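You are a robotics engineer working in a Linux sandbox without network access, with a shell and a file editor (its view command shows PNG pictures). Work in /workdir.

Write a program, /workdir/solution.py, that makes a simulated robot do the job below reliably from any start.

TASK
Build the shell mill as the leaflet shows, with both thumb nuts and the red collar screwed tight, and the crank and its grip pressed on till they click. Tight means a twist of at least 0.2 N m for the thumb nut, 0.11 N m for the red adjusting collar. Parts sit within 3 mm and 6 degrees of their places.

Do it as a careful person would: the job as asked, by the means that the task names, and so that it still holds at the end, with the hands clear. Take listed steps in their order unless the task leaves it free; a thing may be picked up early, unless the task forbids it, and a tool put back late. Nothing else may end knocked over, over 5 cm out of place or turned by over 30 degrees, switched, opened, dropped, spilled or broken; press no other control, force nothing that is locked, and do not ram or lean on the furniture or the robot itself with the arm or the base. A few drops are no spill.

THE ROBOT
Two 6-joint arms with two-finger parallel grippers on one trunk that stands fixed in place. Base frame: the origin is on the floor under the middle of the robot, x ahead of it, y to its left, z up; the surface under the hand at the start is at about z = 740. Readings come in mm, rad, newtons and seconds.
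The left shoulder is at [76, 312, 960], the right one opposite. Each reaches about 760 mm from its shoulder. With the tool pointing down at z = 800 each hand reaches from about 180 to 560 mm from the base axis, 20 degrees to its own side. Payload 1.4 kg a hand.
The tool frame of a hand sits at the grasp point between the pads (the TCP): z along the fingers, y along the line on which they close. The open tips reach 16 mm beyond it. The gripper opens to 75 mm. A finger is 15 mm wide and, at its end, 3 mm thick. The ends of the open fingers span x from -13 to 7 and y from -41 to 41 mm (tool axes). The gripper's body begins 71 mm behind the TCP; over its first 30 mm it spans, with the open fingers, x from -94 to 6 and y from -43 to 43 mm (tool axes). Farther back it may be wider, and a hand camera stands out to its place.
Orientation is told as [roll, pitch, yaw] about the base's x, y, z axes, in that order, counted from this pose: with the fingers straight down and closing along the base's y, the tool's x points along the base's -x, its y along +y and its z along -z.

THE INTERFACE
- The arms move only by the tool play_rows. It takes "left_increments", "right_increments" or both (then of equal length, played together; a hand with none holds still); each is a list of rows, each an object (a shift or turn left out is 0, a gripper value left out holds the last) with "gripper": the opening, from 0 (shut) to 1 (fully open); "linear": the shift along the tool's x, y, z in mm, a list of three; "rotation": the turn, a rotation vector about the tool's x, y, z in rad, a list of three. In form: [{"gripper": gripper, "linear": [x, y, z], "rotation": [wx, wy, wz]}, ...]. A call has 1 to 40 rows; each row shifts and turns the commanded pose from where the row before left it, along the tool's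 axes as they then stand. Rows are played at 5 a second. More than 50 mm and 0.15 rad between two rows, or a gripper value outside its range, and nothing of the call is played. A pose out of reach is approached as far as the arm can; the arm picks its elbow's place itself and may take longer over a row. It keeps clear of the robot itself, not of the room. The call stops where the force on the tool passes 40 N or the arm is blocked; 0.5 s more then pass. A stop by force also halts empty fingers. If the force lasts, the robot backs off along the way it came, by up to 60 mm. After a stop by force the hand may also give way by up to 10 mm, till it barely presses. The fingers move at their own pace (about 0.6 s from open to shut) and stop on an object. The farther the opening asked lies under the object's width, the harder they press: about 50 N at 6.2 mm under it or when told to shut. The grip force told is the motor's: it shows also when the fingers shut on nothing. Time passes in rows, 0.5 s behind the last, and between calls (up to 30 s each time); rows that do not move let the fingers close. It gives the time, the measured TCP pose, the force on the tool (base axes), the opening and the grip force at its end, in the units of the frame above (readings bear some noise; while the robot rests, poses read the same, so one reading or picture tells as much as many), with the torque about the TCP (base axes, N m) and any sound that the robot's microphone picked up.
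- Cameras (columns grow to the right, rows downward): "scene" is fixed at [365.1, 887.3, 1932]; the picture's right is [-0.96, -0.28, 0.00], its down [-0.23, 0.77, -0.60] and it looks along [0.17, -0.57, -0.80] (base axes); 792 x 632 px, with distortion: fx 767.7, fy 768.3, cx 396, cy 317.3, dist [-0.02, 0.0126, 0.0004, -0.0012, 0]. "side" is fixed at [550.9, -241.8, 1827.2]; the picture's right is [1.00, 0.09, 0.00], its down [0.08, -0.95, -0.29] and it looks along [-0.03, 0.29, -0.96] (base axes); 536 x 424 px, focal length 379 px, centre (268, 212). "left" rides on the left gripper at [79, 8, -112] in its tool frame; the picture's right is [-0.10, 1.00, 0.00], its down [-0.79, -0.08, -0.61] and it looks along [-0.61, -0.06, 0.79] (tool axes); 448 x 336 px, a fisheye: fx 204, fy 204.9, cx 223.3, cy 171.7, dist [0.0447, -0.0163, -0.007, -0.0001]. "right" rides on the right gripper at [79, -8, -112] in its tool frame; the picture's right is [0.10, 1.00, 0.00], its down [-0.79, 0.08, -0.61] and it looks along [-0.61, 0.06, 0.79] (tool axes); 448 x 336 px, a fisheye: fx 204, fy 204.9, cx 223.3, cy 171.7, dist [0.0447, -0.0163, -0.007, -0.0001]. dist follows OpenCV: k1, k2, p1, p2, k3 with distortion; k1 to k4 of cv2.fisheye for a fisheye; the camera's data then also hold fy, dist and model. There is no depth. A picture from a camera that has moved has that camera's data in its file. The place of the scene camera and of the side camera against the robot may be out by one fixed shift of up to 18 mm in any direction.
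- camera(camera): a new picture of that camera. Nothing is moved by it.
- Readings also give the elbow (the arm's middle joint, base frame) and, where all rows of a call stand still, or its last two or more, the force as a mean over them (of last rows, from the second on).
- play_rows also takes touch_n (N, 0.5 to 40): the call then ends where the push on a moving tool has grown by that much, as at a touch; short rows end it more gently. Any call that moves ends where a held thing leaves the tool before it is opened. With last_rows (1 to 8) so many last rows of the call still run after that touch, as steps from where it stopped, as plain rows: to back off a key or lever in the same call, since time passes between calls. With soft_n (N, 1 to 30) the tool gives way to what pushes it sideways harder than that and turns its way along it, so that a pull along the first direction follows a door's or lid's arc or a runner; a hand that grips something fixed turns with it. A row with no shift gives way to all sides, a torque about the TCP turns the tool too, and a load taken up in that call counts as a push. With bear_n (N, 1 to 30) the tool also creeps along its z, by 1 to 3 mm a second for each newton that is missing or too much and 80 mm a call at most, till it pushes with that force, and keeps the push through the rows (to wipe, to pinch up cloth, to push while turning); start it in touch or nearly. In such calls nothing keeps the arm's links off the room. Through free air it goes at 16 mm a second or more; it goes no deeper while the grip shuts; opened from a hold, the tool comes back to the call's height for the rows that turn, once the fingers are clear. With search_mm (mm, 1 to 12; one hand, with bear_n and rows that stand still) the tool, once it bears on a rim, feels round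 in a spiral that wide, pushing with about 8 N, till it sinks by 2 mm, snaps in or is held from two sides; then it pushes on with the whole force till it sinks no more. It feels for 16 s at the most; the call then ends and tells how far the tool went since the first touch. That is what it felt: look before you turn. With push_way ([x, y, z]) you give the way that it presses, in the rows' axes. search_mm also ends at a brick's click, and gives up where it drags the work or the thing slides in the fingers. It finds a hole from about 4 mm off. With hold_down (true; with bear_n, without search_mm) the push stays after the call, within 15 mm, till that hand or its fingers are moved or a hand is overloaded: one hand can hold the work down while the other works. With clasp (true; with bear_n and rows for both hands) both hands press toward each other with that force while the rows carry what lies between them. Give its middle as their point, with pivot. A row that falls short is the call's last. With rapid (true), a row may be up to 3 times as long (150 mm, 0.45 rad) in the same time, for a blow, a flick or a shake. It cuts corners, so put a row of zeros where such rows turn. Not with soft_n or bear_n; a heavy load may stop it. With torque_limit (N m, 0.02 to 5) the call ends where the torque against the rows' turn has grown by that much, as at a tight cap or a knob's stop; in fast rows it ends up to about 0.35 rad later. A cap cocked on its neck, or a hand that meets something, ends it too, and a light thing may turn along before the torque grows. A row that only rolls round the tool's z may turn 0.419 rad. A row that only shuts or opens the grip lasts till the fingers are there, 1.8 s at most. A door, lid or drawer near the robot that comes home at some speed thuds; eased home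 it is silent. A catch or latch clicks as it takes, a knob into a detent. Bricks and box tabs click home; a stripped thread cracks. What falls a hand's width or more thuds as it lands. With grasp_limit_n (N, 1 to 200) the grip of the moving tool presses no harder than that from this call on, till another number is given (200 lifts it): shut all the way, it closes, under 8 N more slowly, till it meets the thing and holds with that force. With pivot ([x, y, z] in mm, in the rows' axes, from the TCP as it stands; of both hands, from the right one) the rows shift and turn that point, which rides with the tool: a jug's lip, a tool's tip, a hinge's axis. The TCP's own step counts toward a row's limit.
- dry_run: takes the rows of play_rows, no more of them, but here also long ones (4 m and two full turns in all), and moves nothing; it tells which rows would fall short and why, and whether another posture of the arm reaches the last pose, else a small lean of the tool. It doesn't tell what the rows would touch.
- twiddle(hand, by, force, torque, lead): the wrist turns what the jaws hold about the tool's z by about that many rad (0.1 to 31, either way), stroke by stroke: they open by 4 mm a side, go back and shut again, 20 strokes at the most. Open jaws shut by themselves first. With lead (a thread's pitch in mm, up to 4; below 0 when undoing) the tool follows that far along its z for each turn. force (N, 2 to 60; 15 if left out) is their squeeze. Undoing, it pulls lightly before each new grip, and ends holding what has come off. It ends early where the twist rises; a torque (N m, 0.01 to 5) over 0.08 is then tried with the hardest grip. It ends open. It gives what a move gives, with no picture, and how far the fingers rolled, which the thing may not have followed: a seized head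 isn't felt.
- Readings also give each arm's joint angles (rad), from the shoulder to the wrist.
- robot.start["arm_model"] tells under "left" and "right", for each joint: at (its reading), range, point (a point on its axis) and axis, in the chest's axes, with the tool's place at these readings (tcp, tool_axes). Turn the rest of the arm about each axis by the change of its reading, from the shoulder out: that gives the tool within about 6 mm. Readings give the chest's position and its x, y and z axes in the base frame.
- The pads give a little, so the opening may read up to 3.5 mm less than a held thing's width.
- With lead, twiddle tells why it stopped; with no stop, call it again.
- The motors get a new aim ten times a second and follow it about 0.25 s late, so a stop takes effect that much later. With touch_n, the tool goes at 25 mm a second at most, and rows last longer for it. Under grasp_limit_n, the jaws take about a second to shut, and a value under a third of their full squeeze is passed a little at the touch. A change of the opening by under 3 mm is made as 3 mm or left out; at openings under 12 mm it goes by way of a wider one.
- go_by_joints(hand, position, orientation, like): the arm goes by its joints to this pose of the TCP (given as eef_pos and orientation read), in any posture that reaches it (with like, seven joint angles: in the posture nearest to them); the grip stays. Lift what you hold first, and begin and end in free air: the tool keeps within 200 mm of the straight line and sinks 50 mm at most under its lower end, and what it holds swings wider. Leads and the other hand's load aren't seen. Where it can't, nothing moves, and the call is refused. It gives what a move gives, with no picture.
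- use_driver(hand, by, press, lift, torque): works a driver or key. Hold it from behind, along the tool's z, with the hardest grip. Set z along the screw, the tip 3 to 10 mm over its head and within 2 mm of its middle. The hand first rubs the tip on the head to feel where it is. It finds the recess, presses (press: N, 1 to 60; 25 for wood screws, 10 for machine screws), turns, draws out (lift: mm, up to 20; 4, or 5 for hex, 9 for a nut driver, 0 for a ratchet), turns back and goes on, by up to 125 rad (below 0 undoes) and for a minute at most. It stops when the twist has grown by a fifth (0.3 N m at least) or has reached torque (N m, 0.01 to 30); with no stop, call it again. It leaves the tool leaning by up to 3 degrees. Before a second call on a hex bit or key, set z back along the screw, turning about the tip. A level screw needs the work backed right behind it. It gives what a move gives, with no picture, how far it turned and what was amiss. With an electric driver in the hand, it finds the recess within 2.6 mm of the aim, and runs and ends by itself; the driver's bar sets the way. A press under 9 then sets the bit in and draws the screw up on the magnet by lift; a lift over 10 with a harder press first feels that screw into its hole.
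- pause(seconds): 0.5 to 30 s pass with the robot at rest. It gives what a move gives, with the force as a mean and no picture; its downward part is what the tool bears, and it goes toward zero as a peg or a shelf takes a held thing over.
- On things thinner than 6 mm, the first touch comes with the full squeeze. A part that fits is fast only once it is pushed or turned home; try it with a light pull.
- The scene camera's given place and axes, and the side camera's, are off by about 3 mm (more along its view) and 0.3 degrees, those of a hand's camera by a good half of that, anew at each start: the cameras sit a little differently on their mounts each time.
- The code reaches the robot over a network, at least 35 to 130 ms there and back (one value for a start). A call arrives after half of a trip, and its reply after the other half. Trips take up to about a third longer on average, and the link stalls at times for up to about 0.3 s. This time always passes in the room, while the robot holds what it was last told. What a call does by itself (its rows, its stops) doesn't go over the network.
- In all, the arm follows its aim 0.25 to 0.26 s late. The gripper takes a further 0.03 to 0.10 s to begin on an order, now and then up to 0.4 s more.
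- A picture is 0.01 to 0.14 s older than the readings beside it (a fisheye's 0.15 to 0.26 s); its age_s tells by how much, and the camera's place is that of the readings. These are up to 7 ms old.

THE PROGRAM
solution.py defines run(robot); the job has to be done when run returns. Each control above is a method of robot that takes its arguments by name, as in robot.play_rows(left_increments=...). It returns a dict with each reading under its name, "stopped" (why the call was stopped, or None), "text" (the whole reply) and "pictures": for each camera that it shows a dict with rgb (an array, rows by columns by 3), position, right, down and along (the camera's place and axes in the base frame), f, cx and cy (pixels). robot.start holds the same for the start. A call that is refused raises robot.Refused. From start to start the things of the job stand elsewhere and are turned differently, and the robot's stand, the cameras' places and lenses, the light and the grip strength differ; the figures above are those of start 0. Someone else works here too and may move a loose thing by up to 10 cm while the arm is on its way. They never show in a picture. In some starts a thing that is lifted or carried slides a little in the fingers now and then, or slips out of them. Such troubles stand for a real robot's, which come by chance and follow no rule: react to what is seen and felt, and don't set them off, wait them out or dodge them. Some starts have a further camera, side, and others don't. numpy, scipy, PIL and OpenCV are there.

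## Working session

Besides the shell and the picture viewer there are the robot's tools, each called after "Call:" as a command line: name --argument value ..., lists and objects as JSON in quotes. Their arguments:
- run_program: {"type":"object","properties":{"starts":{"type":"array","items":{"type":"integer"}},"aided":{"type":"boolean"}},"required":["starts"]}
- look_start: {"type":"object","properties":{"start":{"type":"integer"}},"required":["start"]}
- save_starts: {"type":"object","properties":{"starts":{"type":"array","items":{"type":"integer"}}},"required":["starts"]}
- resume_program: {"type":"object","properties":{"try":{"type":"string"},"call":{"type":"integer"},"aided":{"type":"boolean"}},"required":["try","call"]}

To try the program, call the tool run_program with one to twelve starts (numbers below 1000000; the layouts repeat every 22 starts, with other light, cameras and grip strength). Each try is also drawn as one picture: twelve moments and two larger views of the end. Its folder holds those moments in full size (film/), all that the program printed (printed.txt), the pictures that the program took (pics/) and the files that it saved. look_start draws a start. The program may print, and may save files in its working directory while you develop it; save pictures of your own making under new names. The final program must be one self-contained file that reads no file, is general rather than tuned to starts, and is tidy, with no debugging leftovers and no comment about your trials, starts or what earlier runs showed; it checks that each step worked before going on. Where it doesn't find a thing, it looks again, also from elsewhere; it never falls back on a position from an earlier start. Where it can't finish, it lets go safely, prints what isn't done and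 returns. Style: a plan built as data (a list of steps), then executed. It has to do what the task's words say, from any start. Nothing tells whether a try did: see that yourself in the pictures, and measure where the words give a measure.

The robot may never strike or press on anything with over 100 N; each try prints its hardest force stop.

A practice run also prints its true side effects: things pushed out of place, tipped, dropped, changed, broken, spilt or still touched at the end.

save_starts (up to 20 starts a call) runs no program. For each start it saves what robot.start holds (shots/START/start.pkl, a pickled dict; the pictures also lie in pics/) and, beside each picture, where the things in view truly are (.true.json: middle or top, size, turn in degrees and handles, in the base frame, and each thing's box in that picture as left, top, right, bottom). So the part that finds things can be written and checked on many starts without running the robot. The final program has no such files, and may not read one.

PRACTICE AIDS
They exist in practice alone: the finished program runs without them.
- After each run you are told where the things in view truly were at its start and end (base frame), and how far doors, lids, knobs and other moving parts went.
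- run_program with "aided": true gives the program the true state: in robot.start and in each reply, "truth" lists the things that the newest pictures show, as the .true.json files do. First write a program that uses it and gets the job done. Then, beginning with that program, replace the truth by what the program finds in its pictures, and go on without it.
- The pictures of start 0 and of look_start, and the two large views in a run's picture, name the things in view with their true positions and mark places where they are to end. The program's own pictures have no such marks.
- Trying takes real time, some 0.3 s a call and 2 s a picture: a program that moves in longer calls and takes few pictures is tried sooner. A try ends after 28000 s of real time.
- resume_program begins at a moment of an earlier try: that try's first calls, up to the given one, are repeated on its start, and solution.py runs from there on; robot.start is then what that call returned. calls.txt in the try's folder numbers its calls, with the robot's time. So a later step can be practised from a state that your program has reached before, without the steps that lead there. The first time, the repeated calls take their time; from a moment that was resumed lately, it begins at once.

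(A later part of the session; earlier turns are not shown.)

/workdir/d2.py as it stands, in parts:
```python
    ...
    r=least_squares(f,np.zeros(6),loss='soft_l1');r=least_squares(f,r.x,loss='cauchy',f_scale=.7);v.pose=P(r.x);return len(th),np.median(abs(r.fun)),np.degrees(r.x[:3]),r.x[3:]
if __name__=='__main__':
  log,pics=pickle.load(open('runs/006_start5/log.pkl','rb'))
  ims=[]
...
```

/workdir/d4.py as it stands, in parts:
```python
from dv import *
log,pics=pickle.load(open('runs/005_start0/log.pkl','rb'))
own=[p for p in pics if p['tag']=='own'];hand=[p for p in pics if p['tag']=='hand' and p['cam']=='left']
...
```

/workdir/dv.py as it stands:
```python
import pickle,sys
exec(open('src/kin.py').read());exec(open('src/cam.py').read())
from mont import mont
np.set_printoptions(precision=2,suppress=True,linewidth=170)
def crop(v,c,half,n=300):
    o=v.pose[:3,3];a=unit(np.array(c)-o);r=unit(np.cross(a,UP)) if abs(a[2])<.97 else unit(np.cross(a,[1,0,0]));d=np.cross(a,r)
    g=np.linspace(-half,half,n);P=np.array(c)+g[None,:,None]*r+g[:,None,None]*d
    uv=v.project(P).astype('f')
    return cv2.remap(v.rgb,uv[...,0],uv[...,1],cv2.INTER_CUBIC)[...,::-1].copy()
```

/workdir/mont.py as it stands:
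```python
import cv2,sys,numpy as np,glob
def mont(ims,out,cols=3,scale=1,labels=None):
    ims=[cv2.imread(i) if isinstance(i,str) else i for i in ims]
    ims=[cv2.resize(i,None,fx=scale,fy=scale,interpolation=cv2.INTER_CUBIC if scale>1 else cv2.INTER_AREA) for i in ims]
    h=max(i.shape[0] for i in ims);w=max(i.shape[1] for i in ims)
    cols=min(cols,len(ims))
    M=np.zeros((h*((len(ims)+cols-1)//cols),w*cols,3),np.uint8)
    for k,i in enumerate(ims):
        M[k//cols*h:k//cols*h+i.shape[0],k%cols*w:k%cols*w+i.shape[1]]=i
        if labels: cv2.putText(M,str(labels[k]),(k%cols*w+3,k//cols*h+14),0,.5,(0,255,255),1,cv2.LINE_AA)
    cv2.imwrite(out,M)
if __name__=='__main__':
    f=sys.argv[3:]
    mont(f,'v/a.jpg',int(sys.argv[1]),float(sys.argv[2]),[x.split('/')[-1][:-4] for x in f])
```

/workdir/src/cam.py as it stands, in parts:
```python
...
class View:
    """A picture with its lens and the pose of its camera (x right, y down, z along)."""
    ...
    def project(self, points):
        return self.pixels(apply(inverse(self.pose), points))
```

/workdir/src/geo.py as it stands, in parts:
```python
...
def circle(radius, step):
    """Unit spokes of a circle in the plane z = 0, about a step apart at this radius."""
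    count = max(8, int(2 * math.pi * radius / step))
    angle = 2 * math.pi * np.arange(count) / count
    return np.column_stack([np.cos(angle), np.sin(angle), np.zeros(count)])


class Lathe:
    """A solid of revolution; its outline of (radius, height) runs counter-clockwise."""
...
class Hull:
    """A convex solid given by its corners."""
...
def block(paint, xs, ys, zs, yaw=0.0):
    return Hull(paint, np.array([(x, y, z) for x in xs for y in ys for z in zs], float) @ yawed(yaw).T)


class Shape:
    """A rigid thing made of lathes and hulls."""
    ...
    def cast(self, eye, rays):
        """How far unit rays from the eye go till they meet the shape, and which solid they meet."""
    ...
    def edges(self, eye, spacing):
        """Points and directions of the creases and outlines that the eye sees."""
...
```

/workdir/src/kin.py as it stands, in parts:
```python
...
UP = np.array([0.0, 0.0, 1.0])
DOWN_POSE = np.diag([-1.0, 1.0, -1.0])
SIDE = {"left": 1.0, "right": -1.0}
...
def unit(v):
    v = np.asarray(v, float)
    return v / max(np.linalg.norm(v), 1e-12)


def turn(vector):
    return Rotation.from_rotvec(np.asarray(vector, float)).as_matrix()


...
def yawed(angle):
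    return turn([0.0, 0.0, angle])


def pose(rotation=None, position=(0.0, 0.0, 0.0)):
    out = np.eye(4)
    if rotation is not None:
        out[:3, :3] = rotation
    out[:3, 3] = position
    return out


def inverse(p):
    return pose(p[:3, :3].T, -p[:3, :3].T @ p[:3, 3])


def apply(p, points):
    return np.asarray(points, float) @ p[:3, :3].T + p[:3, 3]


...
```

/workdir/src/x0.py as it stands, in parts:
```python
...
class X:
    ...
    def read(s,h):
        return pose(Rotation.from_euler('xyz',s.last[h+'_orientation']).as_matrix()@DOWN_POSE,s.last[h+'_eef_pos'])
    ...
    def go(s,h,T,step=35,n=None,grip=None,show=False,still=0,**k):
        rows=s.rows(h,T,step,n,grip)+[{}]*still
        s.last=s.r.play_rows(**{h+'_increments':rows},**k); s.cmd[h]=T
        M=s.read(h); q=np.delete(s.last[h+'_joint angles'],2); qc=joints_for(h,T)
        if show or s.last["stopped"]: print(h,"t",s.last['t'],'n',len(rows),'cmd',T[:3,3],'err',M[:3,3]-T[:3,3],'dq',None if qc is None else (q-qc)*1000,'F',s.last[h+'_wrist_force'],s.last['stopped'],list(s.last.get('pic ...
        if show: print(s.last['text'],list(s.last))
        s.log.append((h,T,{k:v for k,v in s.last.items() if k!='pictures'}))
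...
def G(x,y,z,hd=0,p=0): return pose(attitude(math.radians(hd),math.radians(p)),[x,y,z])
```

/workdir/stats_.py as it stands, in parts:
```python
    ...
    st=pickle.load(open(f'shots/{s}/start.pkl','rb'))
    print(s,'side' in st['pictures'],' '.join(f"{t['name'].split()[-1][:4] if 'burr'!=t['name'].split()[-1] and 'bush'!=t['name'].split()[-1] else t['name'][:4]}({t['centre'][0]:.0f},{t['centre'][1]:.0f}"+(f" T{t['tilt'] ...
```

View /workdir/v/a.jpg

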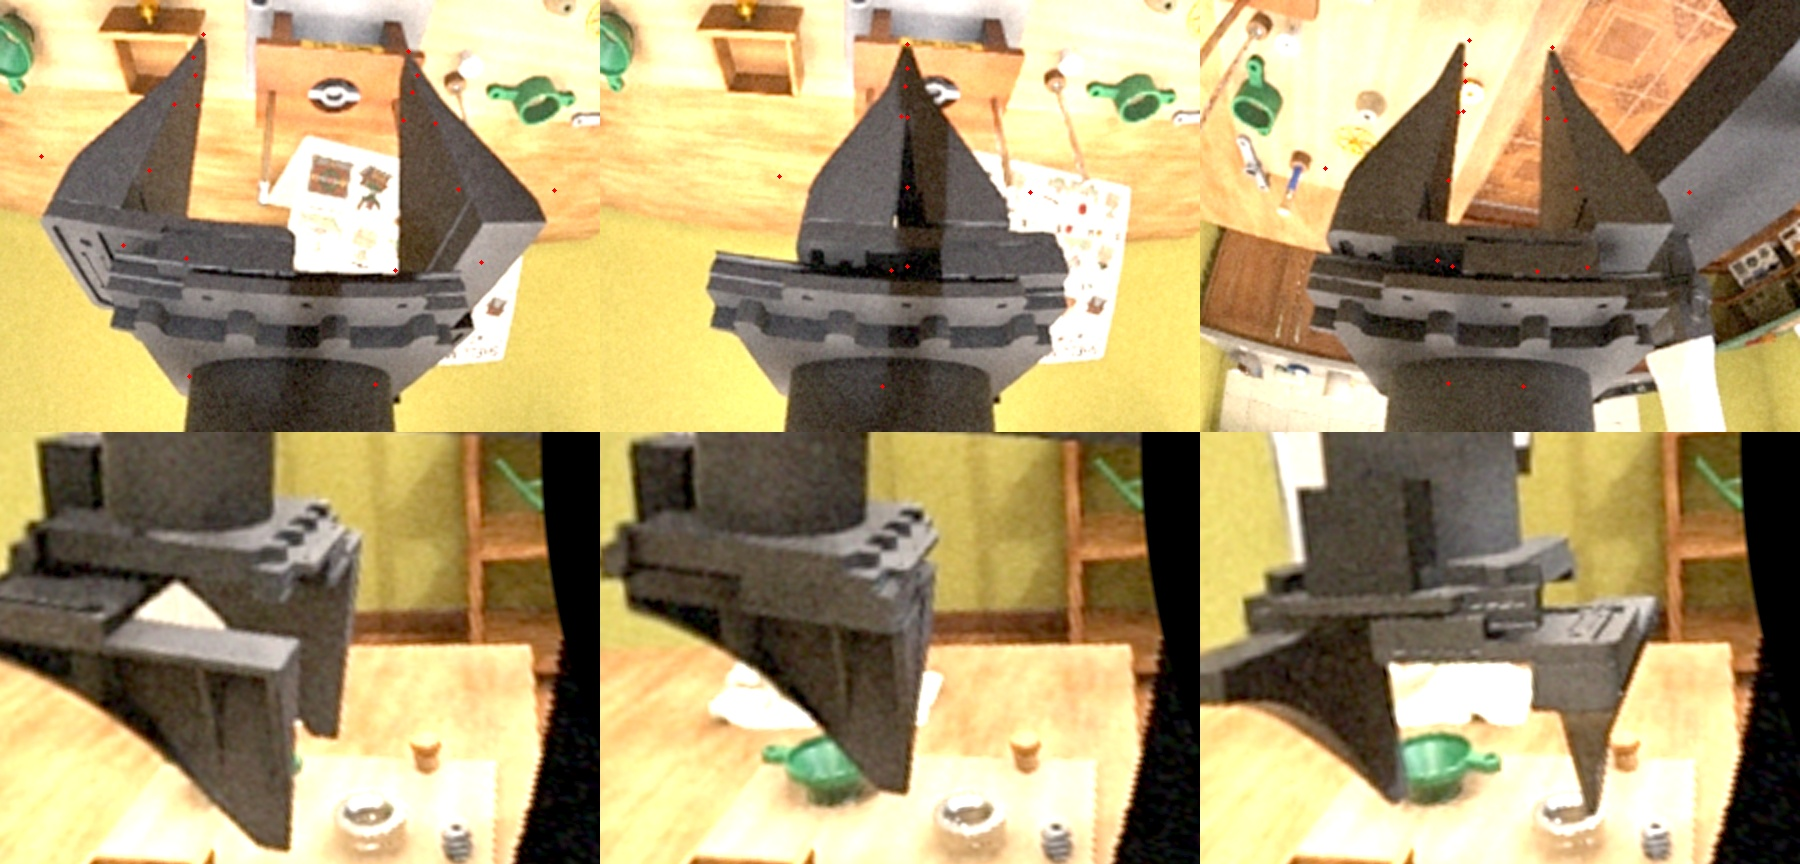

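```bash
cd /workdir; rm v/a.jpg; cat >> src/cam.py <<'E'

    def slopes(self, points):
        """The pixels of base-frame points and their change with each coordinate (n x 2 x 3)."""
        uv = self.project(points[:, None] + np.vstack([np.zeros(3), 0.01 * np.eye(3)]))
        return uv[:, 0], (uv[:, 1:] - uv[:, :1]).transpose(0, 2, 1) / 0.01

    def shows(self, uv, margin=3.0):
        inside = np.all((uv > margin) & (uv < np.array(self.rgb.shape[1::-1]) - 1 - margin), -1)
        return inside & (np.linalg.norm(uv - self.centre, axis=-1) < 221 - margin) if self.fisheye else inside

    @cached_property
    def gradient(self):
        smooth = cv2.GaussianBlur(self.rgb.astype(np.float32), (0, 0), 0.6)
        smooth *= 150.0 / np.percentile(smooth[::4, ::4].mean(-1), 80)
        return [cv2.Scharr(smooth, cv2.CV_32F, 1 - k, k, scale=1 / 32) for k in (0, 1)]

    @cached_property
    def edge_maps(self):
        """For each blur and each of eight directions: how near a matching edge is, less the local clutter."""
        gx, gy = self.gradient
        xx, yy, xy = (gx * gx).sum(-1), (gy * gy).sum(-1), (gx * gy).sum(-1)
        angle, strength = 0.5 * np.arctan2(2 * xy, xx - yy), np.sqrt(xx + yy)
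        thin = cv2.Canny((10 * strength * np.cos(angle)).astype(np.int16),
                         (10 * strength * np.sin(angle)).astype(np.int16), 60, 110, L2gradient=True) > 0
        weight = thin * np.minimum(strength / 22.0, 1.0)
        maps = {blur: [] for blur in BLURS}
        for k in range(8):
            layer = (weight * np.clip(3.2 * np.cos(2 * angle - k * math.pi / 4) - 1.7, 0, 1)).astype(np.float32)
            for blur in BLURS:
                near = np.minimum(cv2.GaussianBlur(layer, (0, 0), blur) * (2.5 * blur), 1.0)
                maps[blur].append(near - 0.7 * cv2.blur(near, (int(4 * blur) * 2 + 9,) * 2))
        return {blur: np.array(layers) for blur, layers in maps.items()}

    def edge_score(self, uv, normals, blur):
        """How well picture edges back each of these edge points, for any number of placings."""
        maps = self.edge_maps[blur]
        _, rows, columns = maps.shape
        layer = np.rint(np.arctan2(normals[..., 1], normals[..., 0]) * 8 / math.pi).astype(np.int32) % 8
        u = np.clip(uv[..., 0] + 0.5, 0, columns - 1).astype(np.int32)
        v = np.clip(uv[..., 1] + 0.5, 0, rows - 1).astype(np.int32)
        return maps.ravel()[(layer * rows + v) * columns + u]

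    def edge_marks(self, uv, normals, reach):
        """Offsets and weights of the picture's edges that cross each point's normal."""
        steps = np.arange(-reach, reach + 0.1, 0.5)
        line = (uv[:, None] + steps[:, None] * normals[:, None]).astype(np.float32)
        gx, gy = (cv2.remap(g, line[..., 0], line[..., 1], cv2.INTER_CUBIC) for g in self.gradient)
        nx, ny = normals[:, 0, None, None], normals[:, 1, None, None]
        across, along = np.linalg.norm(gx * nx + gy * ny, axis=-1), np.linalg.norm(gy * nx - gx * ny, axis=-1)
        before, here, after = across[:, :-2], across[:, 1:-1], across[:, 2:]
        peak = (here > before) & (here >= after) & (here > 1.8 * along[:, 1:-1])
        offsets = steps[1:-1] + 0.25 * (after - before) / np.maximum(2 * here - before - after, 1e-6)
        order = np.argsort(-here * peak, axis=1)[:, :4]
        weights = peak * np.clip((here - 5.0) / 15.0, 0, 1)
        return np.take_along_axis(offsets * peak, order, 1), np.take_along_axis(weights, order, 1)


def outline(view, shape, place, others=(), spacing=3.0):
    """A thing's edge points in a view: base-frame points, pixels, normals, and pixels a mm along the normals."""
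    eye = view.pose[:3, 3]
    scale = np.linalg.norm(apply(place, shape.middle) - eye) / view.focal[0]
    points, ways = shape.edges(apply(inverse(place), eye), spacing * scale)
    points, ways = apply(place, points), ways @ place[:3, :3].T
    uv, slopes = view.slopes(points)
    keep = np.flatnonzero(view.shows(uv))
    for other, at in others:
        back, reach = inverse(at), np.linalg.norm(points[keep] - eye, axis=1)
        rays = ((points[keep] - eye) / reach[:, None]) @ at[:3, :3]
        keep = keep[other.cast(apply(back, eye), rays)[0] > reach - 1.5]
    along = np.einsum("nij,nj->ni", slopes[keep], ways[keep])
    normals = along[:, ::-1] * [1, -1] / (np.linalg.norm(along, axis=1, keepdims=True) + 1e-9)
    return points[keep], uv[keep], normals, np.einsum("ni,nij->nj", normals, slopes[keep])
E
sed -i '1s/.*/from functools import cached_property\nimport cv2\n\nBLURS = (5.0, 2.5, 1.2)/' src/cam.py
cat > shp.py <<'E'
# name~value defines a free number
SRC={
'board':"[block('board',(a~-235,b~85),(c~-440,d~440),(-9,0))]",
'mill':"""[block('grey',(a~-89,b~64),(-c~89,c),(0,d~6)),
 block('brown',(e~-54,f~54),(-g~75,g),(h~54,i~68)),
 *[block('brown',(j~-50,k~50),(S*l~47,S*m~60),(d,h)) for S in (-1,1)],
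 *[Lathe('steel',[(0,i),(n~4,i),(n,o~177),(p~2.2,q~180),(0,q)],(0,S*58,0)) for S in (-1,1)],
 Lathe('grey',[(r~6.5,d),(s~11,d),(s,t~24),(r,t)],(u~-72,v~-73,0)),
 Lathe('dark',[(0,i),(w~24,i),(w,i+.2),(0,i+.2)]),Lathe('grey',[(x~8.5,i),(y~12,i),(y,i+.4),(x,i+.4)])]""",
'holders':"[Lathe('brown',[(4.5,0),(a~11,0),(a,b~16),(4.5,b)],(25,145,0)),Lathe('brown',[(6.5,0),(c~14,0),(c,d~18),(6.5,d)],(-15,370,0))]",
'drawer':"""[block('wood',(a~-40,b~-32),(-50,50),(0,45)),block('wood',(b,59),(-c~44,c),(0,d~4)),
 *[block('wood',(b,59),(S*e~39.5,S*c),(0,f~40)) for S in (-1,1)],block('wood',(g~54.5,59),(-c,c),(0,f)),
 Lathe('brass',[(0,0),(h~4,0),(h,i~10),(j~9,i),(j,k~17),(l~6,59+a),(0,59+a)],(a,0,m~22),turn([0,-math.pi/2,0]))]""",
'foot':"[Lathe('brass',[(0,0),(a~7.5,0),(a,b~9),(11,b),(11,20),(c~5.5,20),(4.3,18),(4.3,3),(0,3)])]",
'spindle':"[Lathe('steel',[(0,0),(2.5,0),(a~4,2),(a,b~16),(8,b),(8,c~19),(a,c),(a,d~143),(e~2,146),(0,146)])]",
'sweeper':"[Lathe('orange',[(a~4.5,0),(9,0),(9,12),(a,12)]),*[block('orange',(-b~1.5,b),(S*8,S*22),(c~1,d~9)) for S in (-1,1)]]",
'cone':"[Lathe('steel',[(a~4.5,0),(b~18,0),(b,c~4),(d~11,24),(a,24)])]",
'worm':"[Lathe('grey',[(a~4.5,0),(b~9.5,0),(c~11.3,d~3),(c,e~21),(b,f~22),(b,25),(a,25)])]",
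'housing':"""[Lathe('green',[(a~25,0),(30,0),(30,32),(a,32)]),*[block('green',(-b~7,b),(S*27,S*52),(0,c~10)) for S in (-1,1)],
 *[Lathe('green',[(d~4.8,0),(10.5,0),(10.5,c),(d,c)],(0,S*58,0)) for S in (-1,1)]]""",
'ring':"[Lathe('steel',[(20,0),(a~24.5,0),(a,b~8),(29,b),(29,26),(c~21.5,26),(d~18,e~23)])]",
'hopper':"""[Lathe('green',[(a~16,0),(b~19,0),(b,c~6),(i~24,c),(41,d~32),(41,40),(e~37.5,40),(e,f~32),(a,j~6)]),*[block('green',(-g~7,g),(S*39,S*52),(h~32,40)) for S in (-1,1)],
 *[Lathe('green',[(k~4.8,h),(10.5,h),(10.5,40),(k,40)],(0,S*58,0)) for S in (-1,1)]]""",
'guard':"[Lathe('yellow',[(a~4.5,0),(b~8,0),(b,14),(a,14)]),Lathe('yellow',[(c~25,0),(28,0),(28,d~3),(c,d)]),*[block('yellow',(-e~1.2,e),(7,26),(0,d),K*math.pi/3) for K in range(6)]]",
'bridge':"""[Lathe('grey',[(a~8,0),(12.5,0),(12.5,c~8),(e~11.5,c),(e,20),(a,20)]),*[block('grey',(-b~8,b),(S*9,S*52),(0,c)) for S in (-1,1)],
 *[Lathe('grey',[(d~4.8,0),(10.5,0),(10.5,c),(d,c)],(0,S*58,0)) for S in (-1,1)]]""",
'top':"[Lathe('white',[(c~4.4,0),(a~7.5,0),(a,b~13),(12,b),(12,23),(c,23)])]",
'brush':"[Lathe('blue',[(0,0),(a~6,0),(a,b~55),(0,b)]),Lathe('steel',[(0,b),(c~6.2,b),(c,d~68),(9,90),(0,90)])]",
'nut':"[Lathe('brass',[(a~4.3,0),(b~10,0),(b,c~3),(d~13.8,c),(d,14),(a,14)])]",
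'collar':"[Lathe('red',[(12.5,0),(b~18.8,0),(b,22),(a~4.6,22),(a,19),(12.5,19)])]",
'crank':"""[Lathe('grey',[(4.2,0),(a~12,0),(a,b~15),(c~10,d~17),(0,d),(0,12),(4.2,12)]),block('grey',(-e~7,e),(f~-78,-9),(g~0.5,h~6)),
 Lathe('steel',[(0,h),(i~3.5,h),(i,j~20),(2,j+1.5),(0,j+1.5)],(0,k~-70,0))]""",
'grip':"[Lathe('wood',[(3.8,0),(a~9,0),(b~9.3,c~13),(d~12.5,e~21),(d,f~28),(g~8,h~32),(0,h),(0,16),(3.8,16)])]",
'finger':"""[Hull('dark',[(X,Y,16) for X in (a~-6,7) for Y in (0,b~1.5)]+[(X,Y,-12) for X in (c~-24,7) for Y in (d~0.3,e~5.5)]),
 Hull('dark',[(X,Y,-12) for X in (c,7) for Y in (d,e)]+[(X,Y,-42) for X in (f~-55,7) for Y in (g~1,h~19)])]""",
}
import re
NAMES={'meal drawer':'drawer','brass foot bush':'foot','mill spindle':'spindle','orange sweeper':'sweeper','cone burr':'cone','feed worm':'worm','burr housing':'housing','ring burr':'ring','green hopper':'hopper','finger guard':'guard','mill bridge':'bridge','white top bush':'top','burr brush':'brush','thumb nut':'nut','red adjusting collar':'collar'}
DIM={k:{a:float(b) for a,b in re.findall(r'(\w)~(-?[\d.]+)',s)} for k,s in SRC.items()}
CODE={k:re.sub(r'~-?[\d.]+','',s) for k,s in SRC.items()}
E
cat >> dv.py <<'E'
exec(open('src/geo.py').read())
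def overlay(v,uvs,k=2,flip=True):
    im=cv2.resize(v.rgb[...,::-1],None,fx=k,fy=k,interpolation=cv2.INTER_CUBIC)
    for uv in uvs:
        u=np.rint((uv+.5)*k-.5).astype(int);im[u[:,1],u[:,0]]=(255,255,0)
    return im[::-1,::-1].copy() if flip and v.fisheye else im
def readpose(r,h): return pose(Rotation.from_euler('xyz',r[h+'_orientation']).as_matrix()@DOWN_POSE,r[h+'_eef_pos'])
E
cat > ba0.py <<'E'
from dv import *
from shp import *
import json,time
def build(k,d=None): return Shape(eval(CODE[k],{**globals(),**(d or DIM[k])}),6 if k=='board' else 1.5)
def tpose(t): return pose(yawed(math.radians(t['yaw']+90)),[*t['centre'][:2],t['foot_top_z'][0]])
def bodies(truth):
    B={}
    for t in truth:
        if t['tilt']==0: k=NAMES[t['name']];B[k+('2' if k in B else '')]=tpose(t)
    B['mill']=pose(None,B['spindle'][:3,3]-[25,145,0]);return B
def mask(gap):
    g=gap/2
    return Shape([Hull('d',[(x,s*(g+y),19) for x in(-8,9) for y in(-2,4)]+[(x,s*(g+y),z) for x in(-94,9) for y in(-2,25) for z in(-50,-72)]) for s in(-1,1)]+[block('d',(-94,9),(-50,50),(-100,-55)),block('d',(-80,-10),(-34,34),(-200,-90))],20)
def load(run):
    log,pics=pickle.load(open(f'runs/{run}/log.pkl','rb'));calls=[l.split()[3] for l in open(f'runs/{run}/calls.txt')]
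    idx=np.cumsum([c=='play_rows' for c in calls])[[c=='camera' for c in calls]]-1;V=[]
    for p,i in zip(pics,idx):
        v=View(p['cam'],p);v.tag=p['tag'];v.read=log[i][2];v.run=run;V.append(v)
    return V,bodies(pics[0]['truth'])
def scene(v,B,SH):
    L=[(k,k.rstrip('2'),T) for k,T in B.items()]+[('mill','board',B['mill']),('mill','holders',B['mill'])]
    occ=[]
    if v.fisheye:
        if not hasattr(v,'mask'): v.mask=mask(v.read[v.name+'_finger_gap']);v.rel=inverse(v.told)@readpose(v.read,v.name)
        occ=[(v.mask,v.pose@v.rel)]
    out=[]
    for b,k,T in L:
        if k not in('board','holders','mill') and not v.shows(v.project(apply(T,SH[k].middle)),-20): continue
        o=outline(v,SH[k],T,occ+[(SH[k2],T2) for b2,k2,T2 in L if (b2,k2)!=(b,k) and k2!='board'],8 if k=='board' else 2.5)
        if len(o[0])>3: out.append((b,k,T,o))
    return out
def anneal(v,uv,n,A,rng,N=5000):
    d=A.shape[2];z=rng.normal(size=(N,d));step=.3
    for blur in (5.,5.,5.,2.5,2.5,2.5,1.2,1.2):
        s=v.edge_score(uv+(z@A.reshape(-1,d).T).reshape(len(z),-1,2),n,blur).mean(1)-.002*(z**2).sum(1)
        top=z[np.argsort(-s)[:40]];best=s.max()
        z=np.vstack([top,top[(rng.random(1200)**2*40).astype(int)]+rng.normal(size=(1200,d))@np.linalg.cholesky(np.linalg.inv(np.eye(d)/.5**2+np.einsum('nid,nie->de',A,A)/len(A)/blur**2*2)).T])
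    return top[0],best
def coarse(v,B,SH,rng):
  for sc in(1,.3):
    o=scene(v,B,SH);P,uv,n=[np.vstack([x[3][i] for x in o]) for i in range(3)];i=rng.permutation(len(P))[:350];P,uv,n=P[i],uv[i],n[i]
    S=v.slopes(P)[1];A=-np.concatenate([np.cross((P-v.pose[:3,3])[:,None],S)*(.045 if v.fisheye else .005),S*9],2)*sc
    z,s=anneal(v,uv,n,A,rng);z=z*sc
    v.pose=pose(turn(z[:3]*(.045 if v.fisheye else .005))@v.pose[:3,:3],v.pose[:3,3]+z[3:]*9)
  return s
if __name__=='__main__':
    t=time.time();SH={k:build(k) for k in SRC};print(time.time()-t);rng=np.random.default_rng(0);R={};ims=[]
    for run in['005_start0','004_start0','006_start5','006_start8','006_start13']:
        V,B=load(run);s=[coarse(v,B,SH,rng) for v in V];print(run,np.array(s),time.time()-t)
        for v,a in zip(V,s): v.score=a;del v.edge_maps,v.gradient
        R[run]=V,B
    pickle.dump(R,open('ba0.pkl','wb'))
    for run,i in(('005_start0',0),('005_start0',17),('005_start0',24),('006_start8',3)):
        v=R[run][0][i];ims.append(overlay(v,[o[3][1] for o in scene(v,R[run][1],SH)])[200:])
    mont(ims,'v/a.png',2)
E
sed -i 's/s=\[coarse(v,B,SH,rng) for v in V\]/s=[(coarse(v,B,SH,rng),v.__dict__.pop("edge_maps"),v.__dict__.pop("gradient"))[0] for v in V]/; s/;del v.edge_maps,v.gradient//' ba0.py; rm v/a.png; python3 ba0.py
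```

```text
0.07994604110717773
005_start0 [0.43 0.34 0.4  0.35 0.39 0.39 0.36 0.4  0.39 0.52 0.35 0.42 0.4  0.4  0.39 0.38 0.4  0.42 0.4  0.4  0.41 0.46 0.37 0.4  0.39 0.39 0.54 0.45 0.54 0.51 0.51 0.51 0.47
 0.5  0.5  0.44 0.53 0.43 0.49 0.4  0.43 0.48 0.5  0.45 0.44 0.43 0.44 0.42 0.5  0.42 0.47 0.48 0.44 0.47 0.48 0.43 0.49 0.47 0.43 0.5  0.52 0.44 0.51 0.51 0.41 0.49
 0.5 ] 11.985155820846558
004_start0 [0.48 0.48 0.51 0.48 0.41 0.45 0.54 0.49 0.42] 13.779064893722534
006_start5 [0.38 0.43 0.42 0.39 0.44 0.42 0.42 0.44 0.37 0.38 0.41 0.38 0.37 0.37 0.38 0.4  0.46 0.47 0.47 0.44 0.4  0.42 0.46 0.45 0.45 0.47 0.44 0.45 0.49 0.45 0.54] 19.596635341644287
006_start8 [0.39 0.45 0.47 0.4  0.4  0.41 0.46 0.46 0.42 0.37 0.39 0.39 0.4  0.4  0.39 0.46 0.44 0.44 0.43 0.4  0.41 0.44 0.44 0.45 0.43 0.44 0.43 0.44 0.43 0.46 0.55] 25.441246271133423
006_start13 [0.42 0.5  0.51 0.49 0.53 0.5  0.54 0.45 0.4  0.4  0.42 0.42 0.42 0.41 0.41 0.48 0.43 0.48 0.43 0.41 0.42 0.49 0.46 0.43 0.43 0.42 0.43 0.44 0.44 0.43 0.51] 31.21156597137451
```

View /workdir/v/a.png

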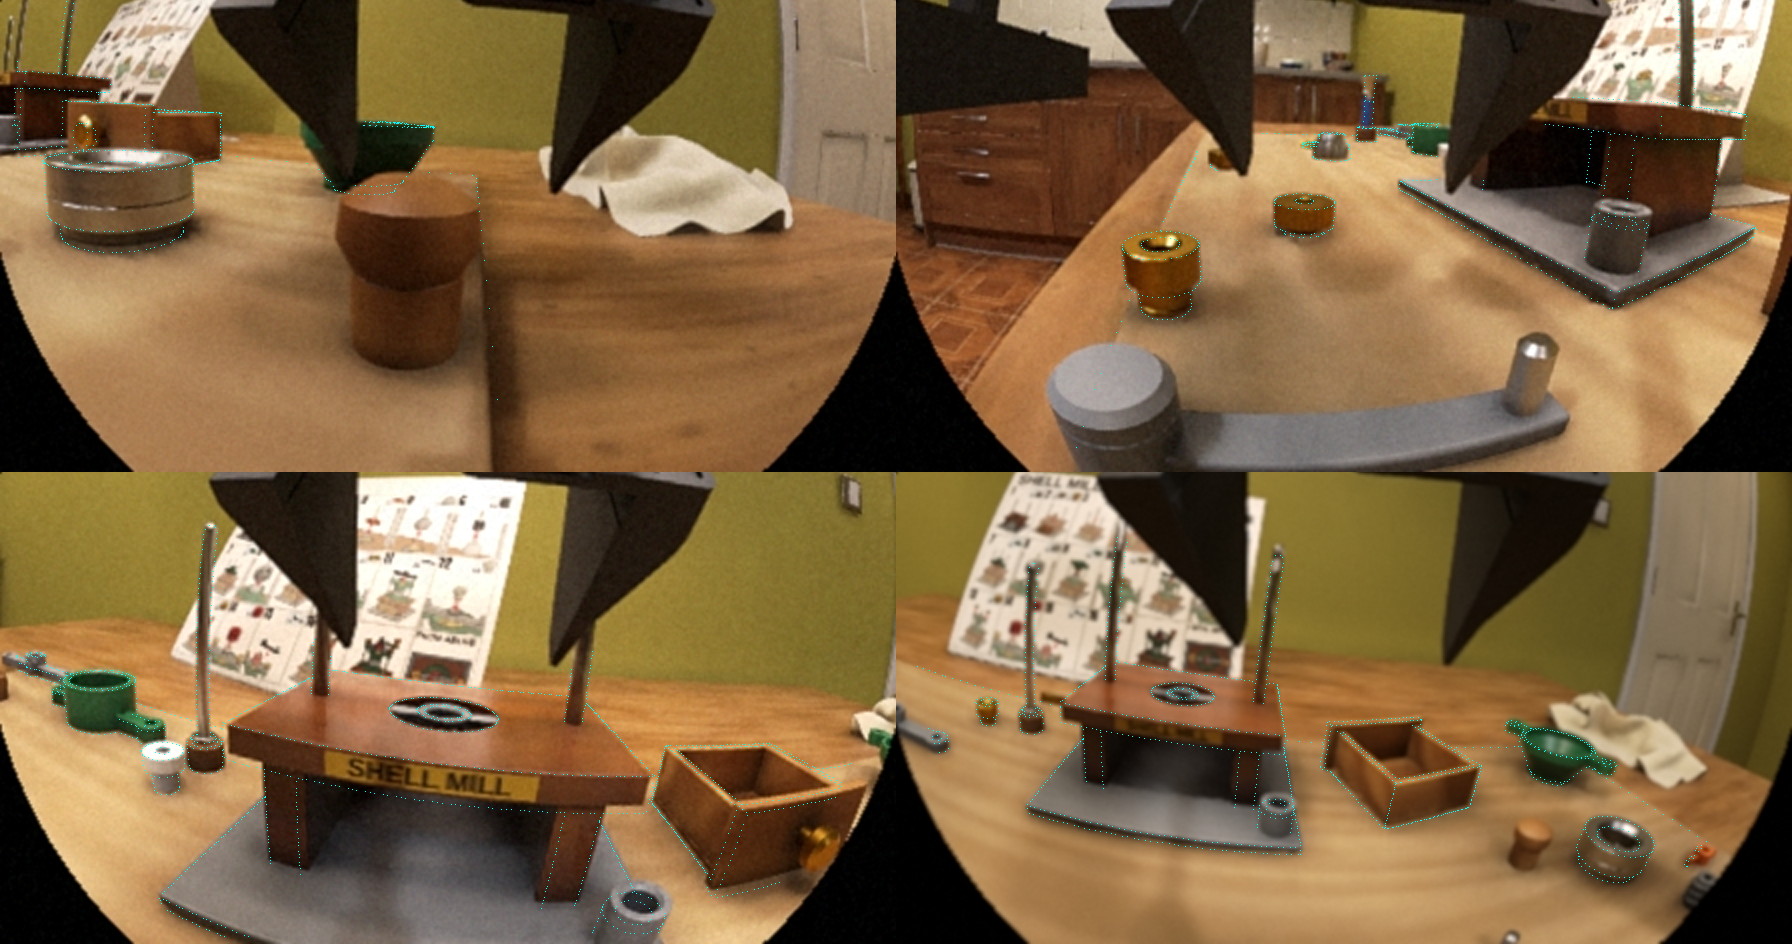

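```bash
cd /workdir; cat > ba1.py <<'E'
from ba0 import *
from scipy.spatial import cKDTree
import os
def fingers(v,SH):
    g=v.read[v.name+'_finger_gap']/2;out=[]
    if g<10: return out
    for s in(-1,1):
        T=v.pose@v.rel@pose(None,MO[v.run[4:],v.name])@np.diag([1,s,1,1.])@pose(None,[0,g,0]);o=outline(v,SH['finger'],T,[],2)
        L=apply(inverse(T),o[0]);k=(L[:,2]>-40)&((L[:,0]<6)|(L[:,1]>1.2)|(L[:,2]>10))
        out.append((('mount',v.name),'finger',T,[a[k] for a in o]))
    return out
if os.path.exists('ba1.pkl'): R,D,MO=pickle.load(open('ba1.pkl','rb'));[DIM[k].update({a:b for a,b in D[k].items() if a in DIM[k]}) for k in D if k not in sys.argv[2:]]
else:
    R=pickle.load(open('ba0.pkl','rb'));R['004_start0']=R['004_start0'][0],R['005_start0'][1]
    MO={(r[4:],h):np.zeros(3) for r in R for h in SIDE};SH={k:build(k) for k in SRC}
    for k,c,yaws in(('crank',(325,-45),range(70,100,2)),('grip',(355,-381),[0])):
        best=[]
        for y in yaws:
            T=pose(yawed(math.radians(y)),[*c,749]);G=np.array([(a,b,0) for a in range(-20,21) for b in range(-20,21)]);s=0
            for v in R['004_start0'][0][:4]:
                P,uv,n,g=outline(v,SH[k],T)
                if len(P): s=s+v.edge_score(v.project(P+G[:,None]),n,2.5).mean(1)
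            best.append((s.max(),y,G[s.argmax()]))
        s,y,g=max(best,key=lambda a:a[0]);print(k,s,y,g);R['005_start0'][1][k]=pose(yawed(math.radians(y)),g+[*c,749])
if __name__=='__main__':
  for sig in eval(sys.argv[1]):
    t=time.time();SH={k:build(k) for k in SRC};SP={k:[build(k,{**DIM[k],a:DIM[k][a]+1e-4}) for a in DIM[k]] for k in SRC}
    I={};N=0;pri=[]
    def ix(k,n,s):
        global N
        if k not in I: I[k]=np.arange(N,N+n);N+=n;pri.extend(s)
        return I[k]
    M=[]
    for run,(V,B) in R.items():
        for i,v in enumerate(V):
            if v.tag=='hand' and not v.fisheye: continue
            for b,k,T,(P,uv,n,g) in scene(v,B,SH)+(fingers(v,SH) if v.fisheye else []):
                off,w=v.edge_marks(uv,n,max(3,3*sig));eye=v.pose[:3,3];e=apply(inverse(T),eye);L=apply(inverse(T),P);gl=g@T[:3,:3]
                sc=np.linalg.norm(apply(T,SH[k].middle)-eye)/v.focal[0];Jd=np.zeros((len(P),len(SP[k])))
                if (sc<1.3 or k in('board','mill','holders')) and not v.tag.startswith('lash'):
                  for j,sp in enumerate(SP[k]):
                    Q=sp.edges(e,sc*{'board':8,'finger':2}.get(k,2.5))[0];d,m=cKDTree(Q).query(L);Jd[:,j]=((Q[m]-L)*gl).sum(1)/1e-4*(d<1e-3)
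                J=[Jd];c=[ix(k,Jd.shape[1],[.5]*Jd.shape[1])]
                if k=='finger': J+=[g@(v.pose@v.rel)[:3,:3]];c+=[ix((run[4:],v.name),3,[1e3]*3)];w=w*.1
                else:
                    J+=[-np.cross(P-eye,g),-g];c+=[ix((run,i),6,[.03]*3+[8]*3)]
                    if b!='mill': J+=[np.cross(P-T[:3,3],g),g];c+=[ix((run[4:],b),6,[.01 if b in('spindle','brush') else 1e-6]*2+[.01,.3,.3,1e-4])]
                M.append((np.hstack(J),np.concatenate(c),off,w,k))
            v.__dict__.pop('gradient',0);v.__dict__.pop('edge_maps',0)
    x=np.zeros(N)
    for it in range(6):
        H=np.diag(1/np.array(pri)**2);r=np.zeros(N);st={}
        for k in MO: H[I[k],I[k]]+=1/.5**2;r[I[k]]-=MO[k]/.5**2
        for J,c,off,w,k in M:
            d=off-(J@x[c])[:,None];p=w*np.exp(-.5*(d/sig)**2);W=p.sum(1);o=(p*off).sum(1)/(W+1e-9);W=W/(W+.3)
            H[np.ix_(c,c)]+=J.T@(J*W[:,None]);r[c]+=J.T@(W*o);st.setdefault(k,[]).append(W)
        x=np.linalg.solve(H,r)
    for k in DIM:
        for a,d in zip(DIM[k],x[I[k]]): DIM[k][a]+=float(np.clip(d,-2,2))
    for k in MO: MO[k]+=x[I[k]]
    def mv(T,d): return pose(turn(d[:3])@T[:3,:3],T[:3,3]+d[3:])
    for run,(V,B) in R.items():
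        for i,v in enumerate(V):
            if (run,i) in I: v.pose=mv(v.pose,x[I[run,i]])
        for b in B:
            if (run[4:],b) in I and run[:3]!='004': B[b]=mv(B[b],x[I[run[4:],b]])
    pickle.dump((R,DIM,MO),open('ba1.pkl','wb'))
  print(time.time()-t)
  for k in DIM: print(k,round(np.concatenate(st[k]).mean(),2),' '.join(f'{a}={b:.1f}' for a,b in DIM[k].items()))
  print(np.array(list(MO.values())).T)
E
rm -f ba1.pkl; time python3 ba1.py "[3,2.5,2,1.5,1,1,.7,.7]"
```

```text
crank 2.3200693 82 [  6 -11   0]
grip 0.45974886 0 [20  9  0]
14.199105739593506
board 0.61 a=-235.2 b=85.2 c=-442.2 d=440.9
mill 0.59 a=-89.1 b=65.9 c=90.0 d=7.1 e=-53.9 f=54.6 g=74.0 h=56.9 i=68.1 j=-49.4 k=50.1 l=44.3 m=61.8 n=3.5 o=174.2 p=-2.0 q=184.0 r=6.2 s=11.0 t=29.5 u=-73.0 v=-74.1 w=23.7 x=7.3 y=7.3
holders 0.57 a=12.1 b=16.1 c=14.4 d=19.7
drawer 0.58 a=-38.1 b=-30.5 c=41.6 d=4.0 e=41.4 f=36.9 g=55.1 h=1.0 i=12.2 j=10.8 k=19.4 l=11.1 m=24.5
foot 0.54 a=7.5 b=10.2 c=6.3
spindle 0.59 a=3.7 b=19.9 c=20.1 d=144.6 e=3.0
sweeper 0.51 a=4.2 b=1.4 c=0.2 d=7.8
cone 0.62 a=4.0 b=18.0 c=8.8 d=11.1
worm 0.49 a=4.1 b=8.8 c=11.4 d=6.5 e=22.3 f=23.8
housing 0.59 a=24.8 b=7.9 c=11.8 d=4.4
ring 0.52 a=28.5 b=6.1 c=20.0 d=16.2 e=17.4
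hopper 0.55 a=19.4 b=25.2 c=0.2 i=20.3 d=30.2 e=38.0 f=32.0 j=6.0 g=8.0 h=28.6 k=4.6
guard 0.5 a=4.1 b=8.1 c=28.4 d=3.0 e=0.1
bridge 0.54 a=12.4 c=9.7 e=12.3 b=7.9 d=4.4
top 0.57 c=3.7 a=7.5 b=14.6
brush 0.59 a=5.9 b=58.2 c=6.4 d=70.7
nut 0.6 a=4.0 b=12.4 c=4.4 d=13.8
collar 0.64 b=18.9 a=4.7
crank 0.61 a=11.0 b=16.2 c=9.0 d=18.2 e=6.7 f=-82.3 g=0.4 h=5.5 i=4.0 j=20.8 k=-73.5
grip 0.58 a=10.9 b=10.9 c=16.2 d=13.6 e=22.4 f=28.2 g=13.1 h=30.3
finger 0.15 a=-7.1 b=1.2 c=-26.2 d=-0.4 e=6.1 f=-54.4 g=1.9 h=18.4
[[ 0.87 -0.53  0.22  1.71  0.77  0.6   0.67  2.18]
 [ 3.4  -0.45 -2.1  -2.14  0.13  0.57 -0.32 -2.08]
 [ 1.84  1.77 -0.28 -0.39  0.43 -0.   -1.53 -0.03]]
real	1m52.897s
user	1m51.835s
sys	0m1.012s
```

```bash
cd /workdir; cat > d5.py <<'E'
import sys;sys.argv=sys.argv[:1]
from ba1 import *
F=dict(mill=dict(a=-89,b=65,c=90,d=7,e=-54,f=54,g=74,h=56,i=68,j=-49.5,k=50,l=44,m=62,n=4,o=181,p=2,q=184,r=6.5,s=11,t=29,u=-73,v=-74,w=24,x=8,y=12),holders=dict(a=12,b=16,c=14.5,d=20),
drawer=dict(a=-39,b=-31,c=42,d=4,e=37,f=38,g=54,h=4,i=12,j=11,k=18,l=8,m=24),foot=dict(a=7.5,b=10,c=6),spindle=dict(a=4,b=17,c=20,d=143,e=2),
cone=dict(c=7),ring=dict(a=24.5,b=8,c=20,d=16,e=22),hopper=dict(a=18,b=24,c=3,i=24.2,d=31,e=38,f=32,j=3,g=8,h=29,k=4.5),guard=dict(c=25,e=1.2),bridge=dict(a=8,c=10,e=12),nut=dict(b=10,c=4),grip=dict(a=10,b=10.5,c=15,d=13.7,e=22,f=28,g=8,h=33),top=dict(c=4.3,b=14))
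for k in F: DIM[k].update(F[k])
SH={k:build(k) for k in SRC}
def show(v,sh,T,half,n=370,c=None):
    c=apply(T,sh.middle if c is None else c);im=crop(v,c,half,n);P=outline(v,sh,T,[],1)[0]
    o=v.pose[:3,3];a=unit(c-o);r=unit(np.cross(a,UP)) if abs(a[2])<.97 else unit(np.cross(a,[1,0,0]));d=np.cross(a,r)
    Q=(P-o)/((P-o)@a)[:,None]*np.linalg.norm(c-o)
    for u in (np.c_[Q@r,Q@d]/half+1)/2*(n-1): cv2.circle(im,tuple(int(x*8) for x in u),5,(255,255,0),-1,cv2.LINE_AA,3)
    return im
if __name__=='__main__':
  V,B=R['005_start0'];L=[('grip',0,22),('foot',19,16),('nut',17,18),('ring',6,33),('ring',0,33),('hopper',4,50),('crank',17,50),('cone',39,22),('worm',3,18),('bridge',36,30),('top',39,18),('spindle',39,24,[0,0,16]),('drawer',11,70),('guard',27,30)]
  ims=[show(V[l[1]],SH[l[0]],B[l[0]],l[2],c=l[3] if len(l)>3 else None) for l in L]
  ims.append(show(R['004_start0'][0][6],SH['mill'],B['mill'],20,c=[0,-58,172]))
  mont(ims,'v/a.jpg',5)
E
rm -f v/a.jpg; python3 d5.py
```

```text
(no output)
```

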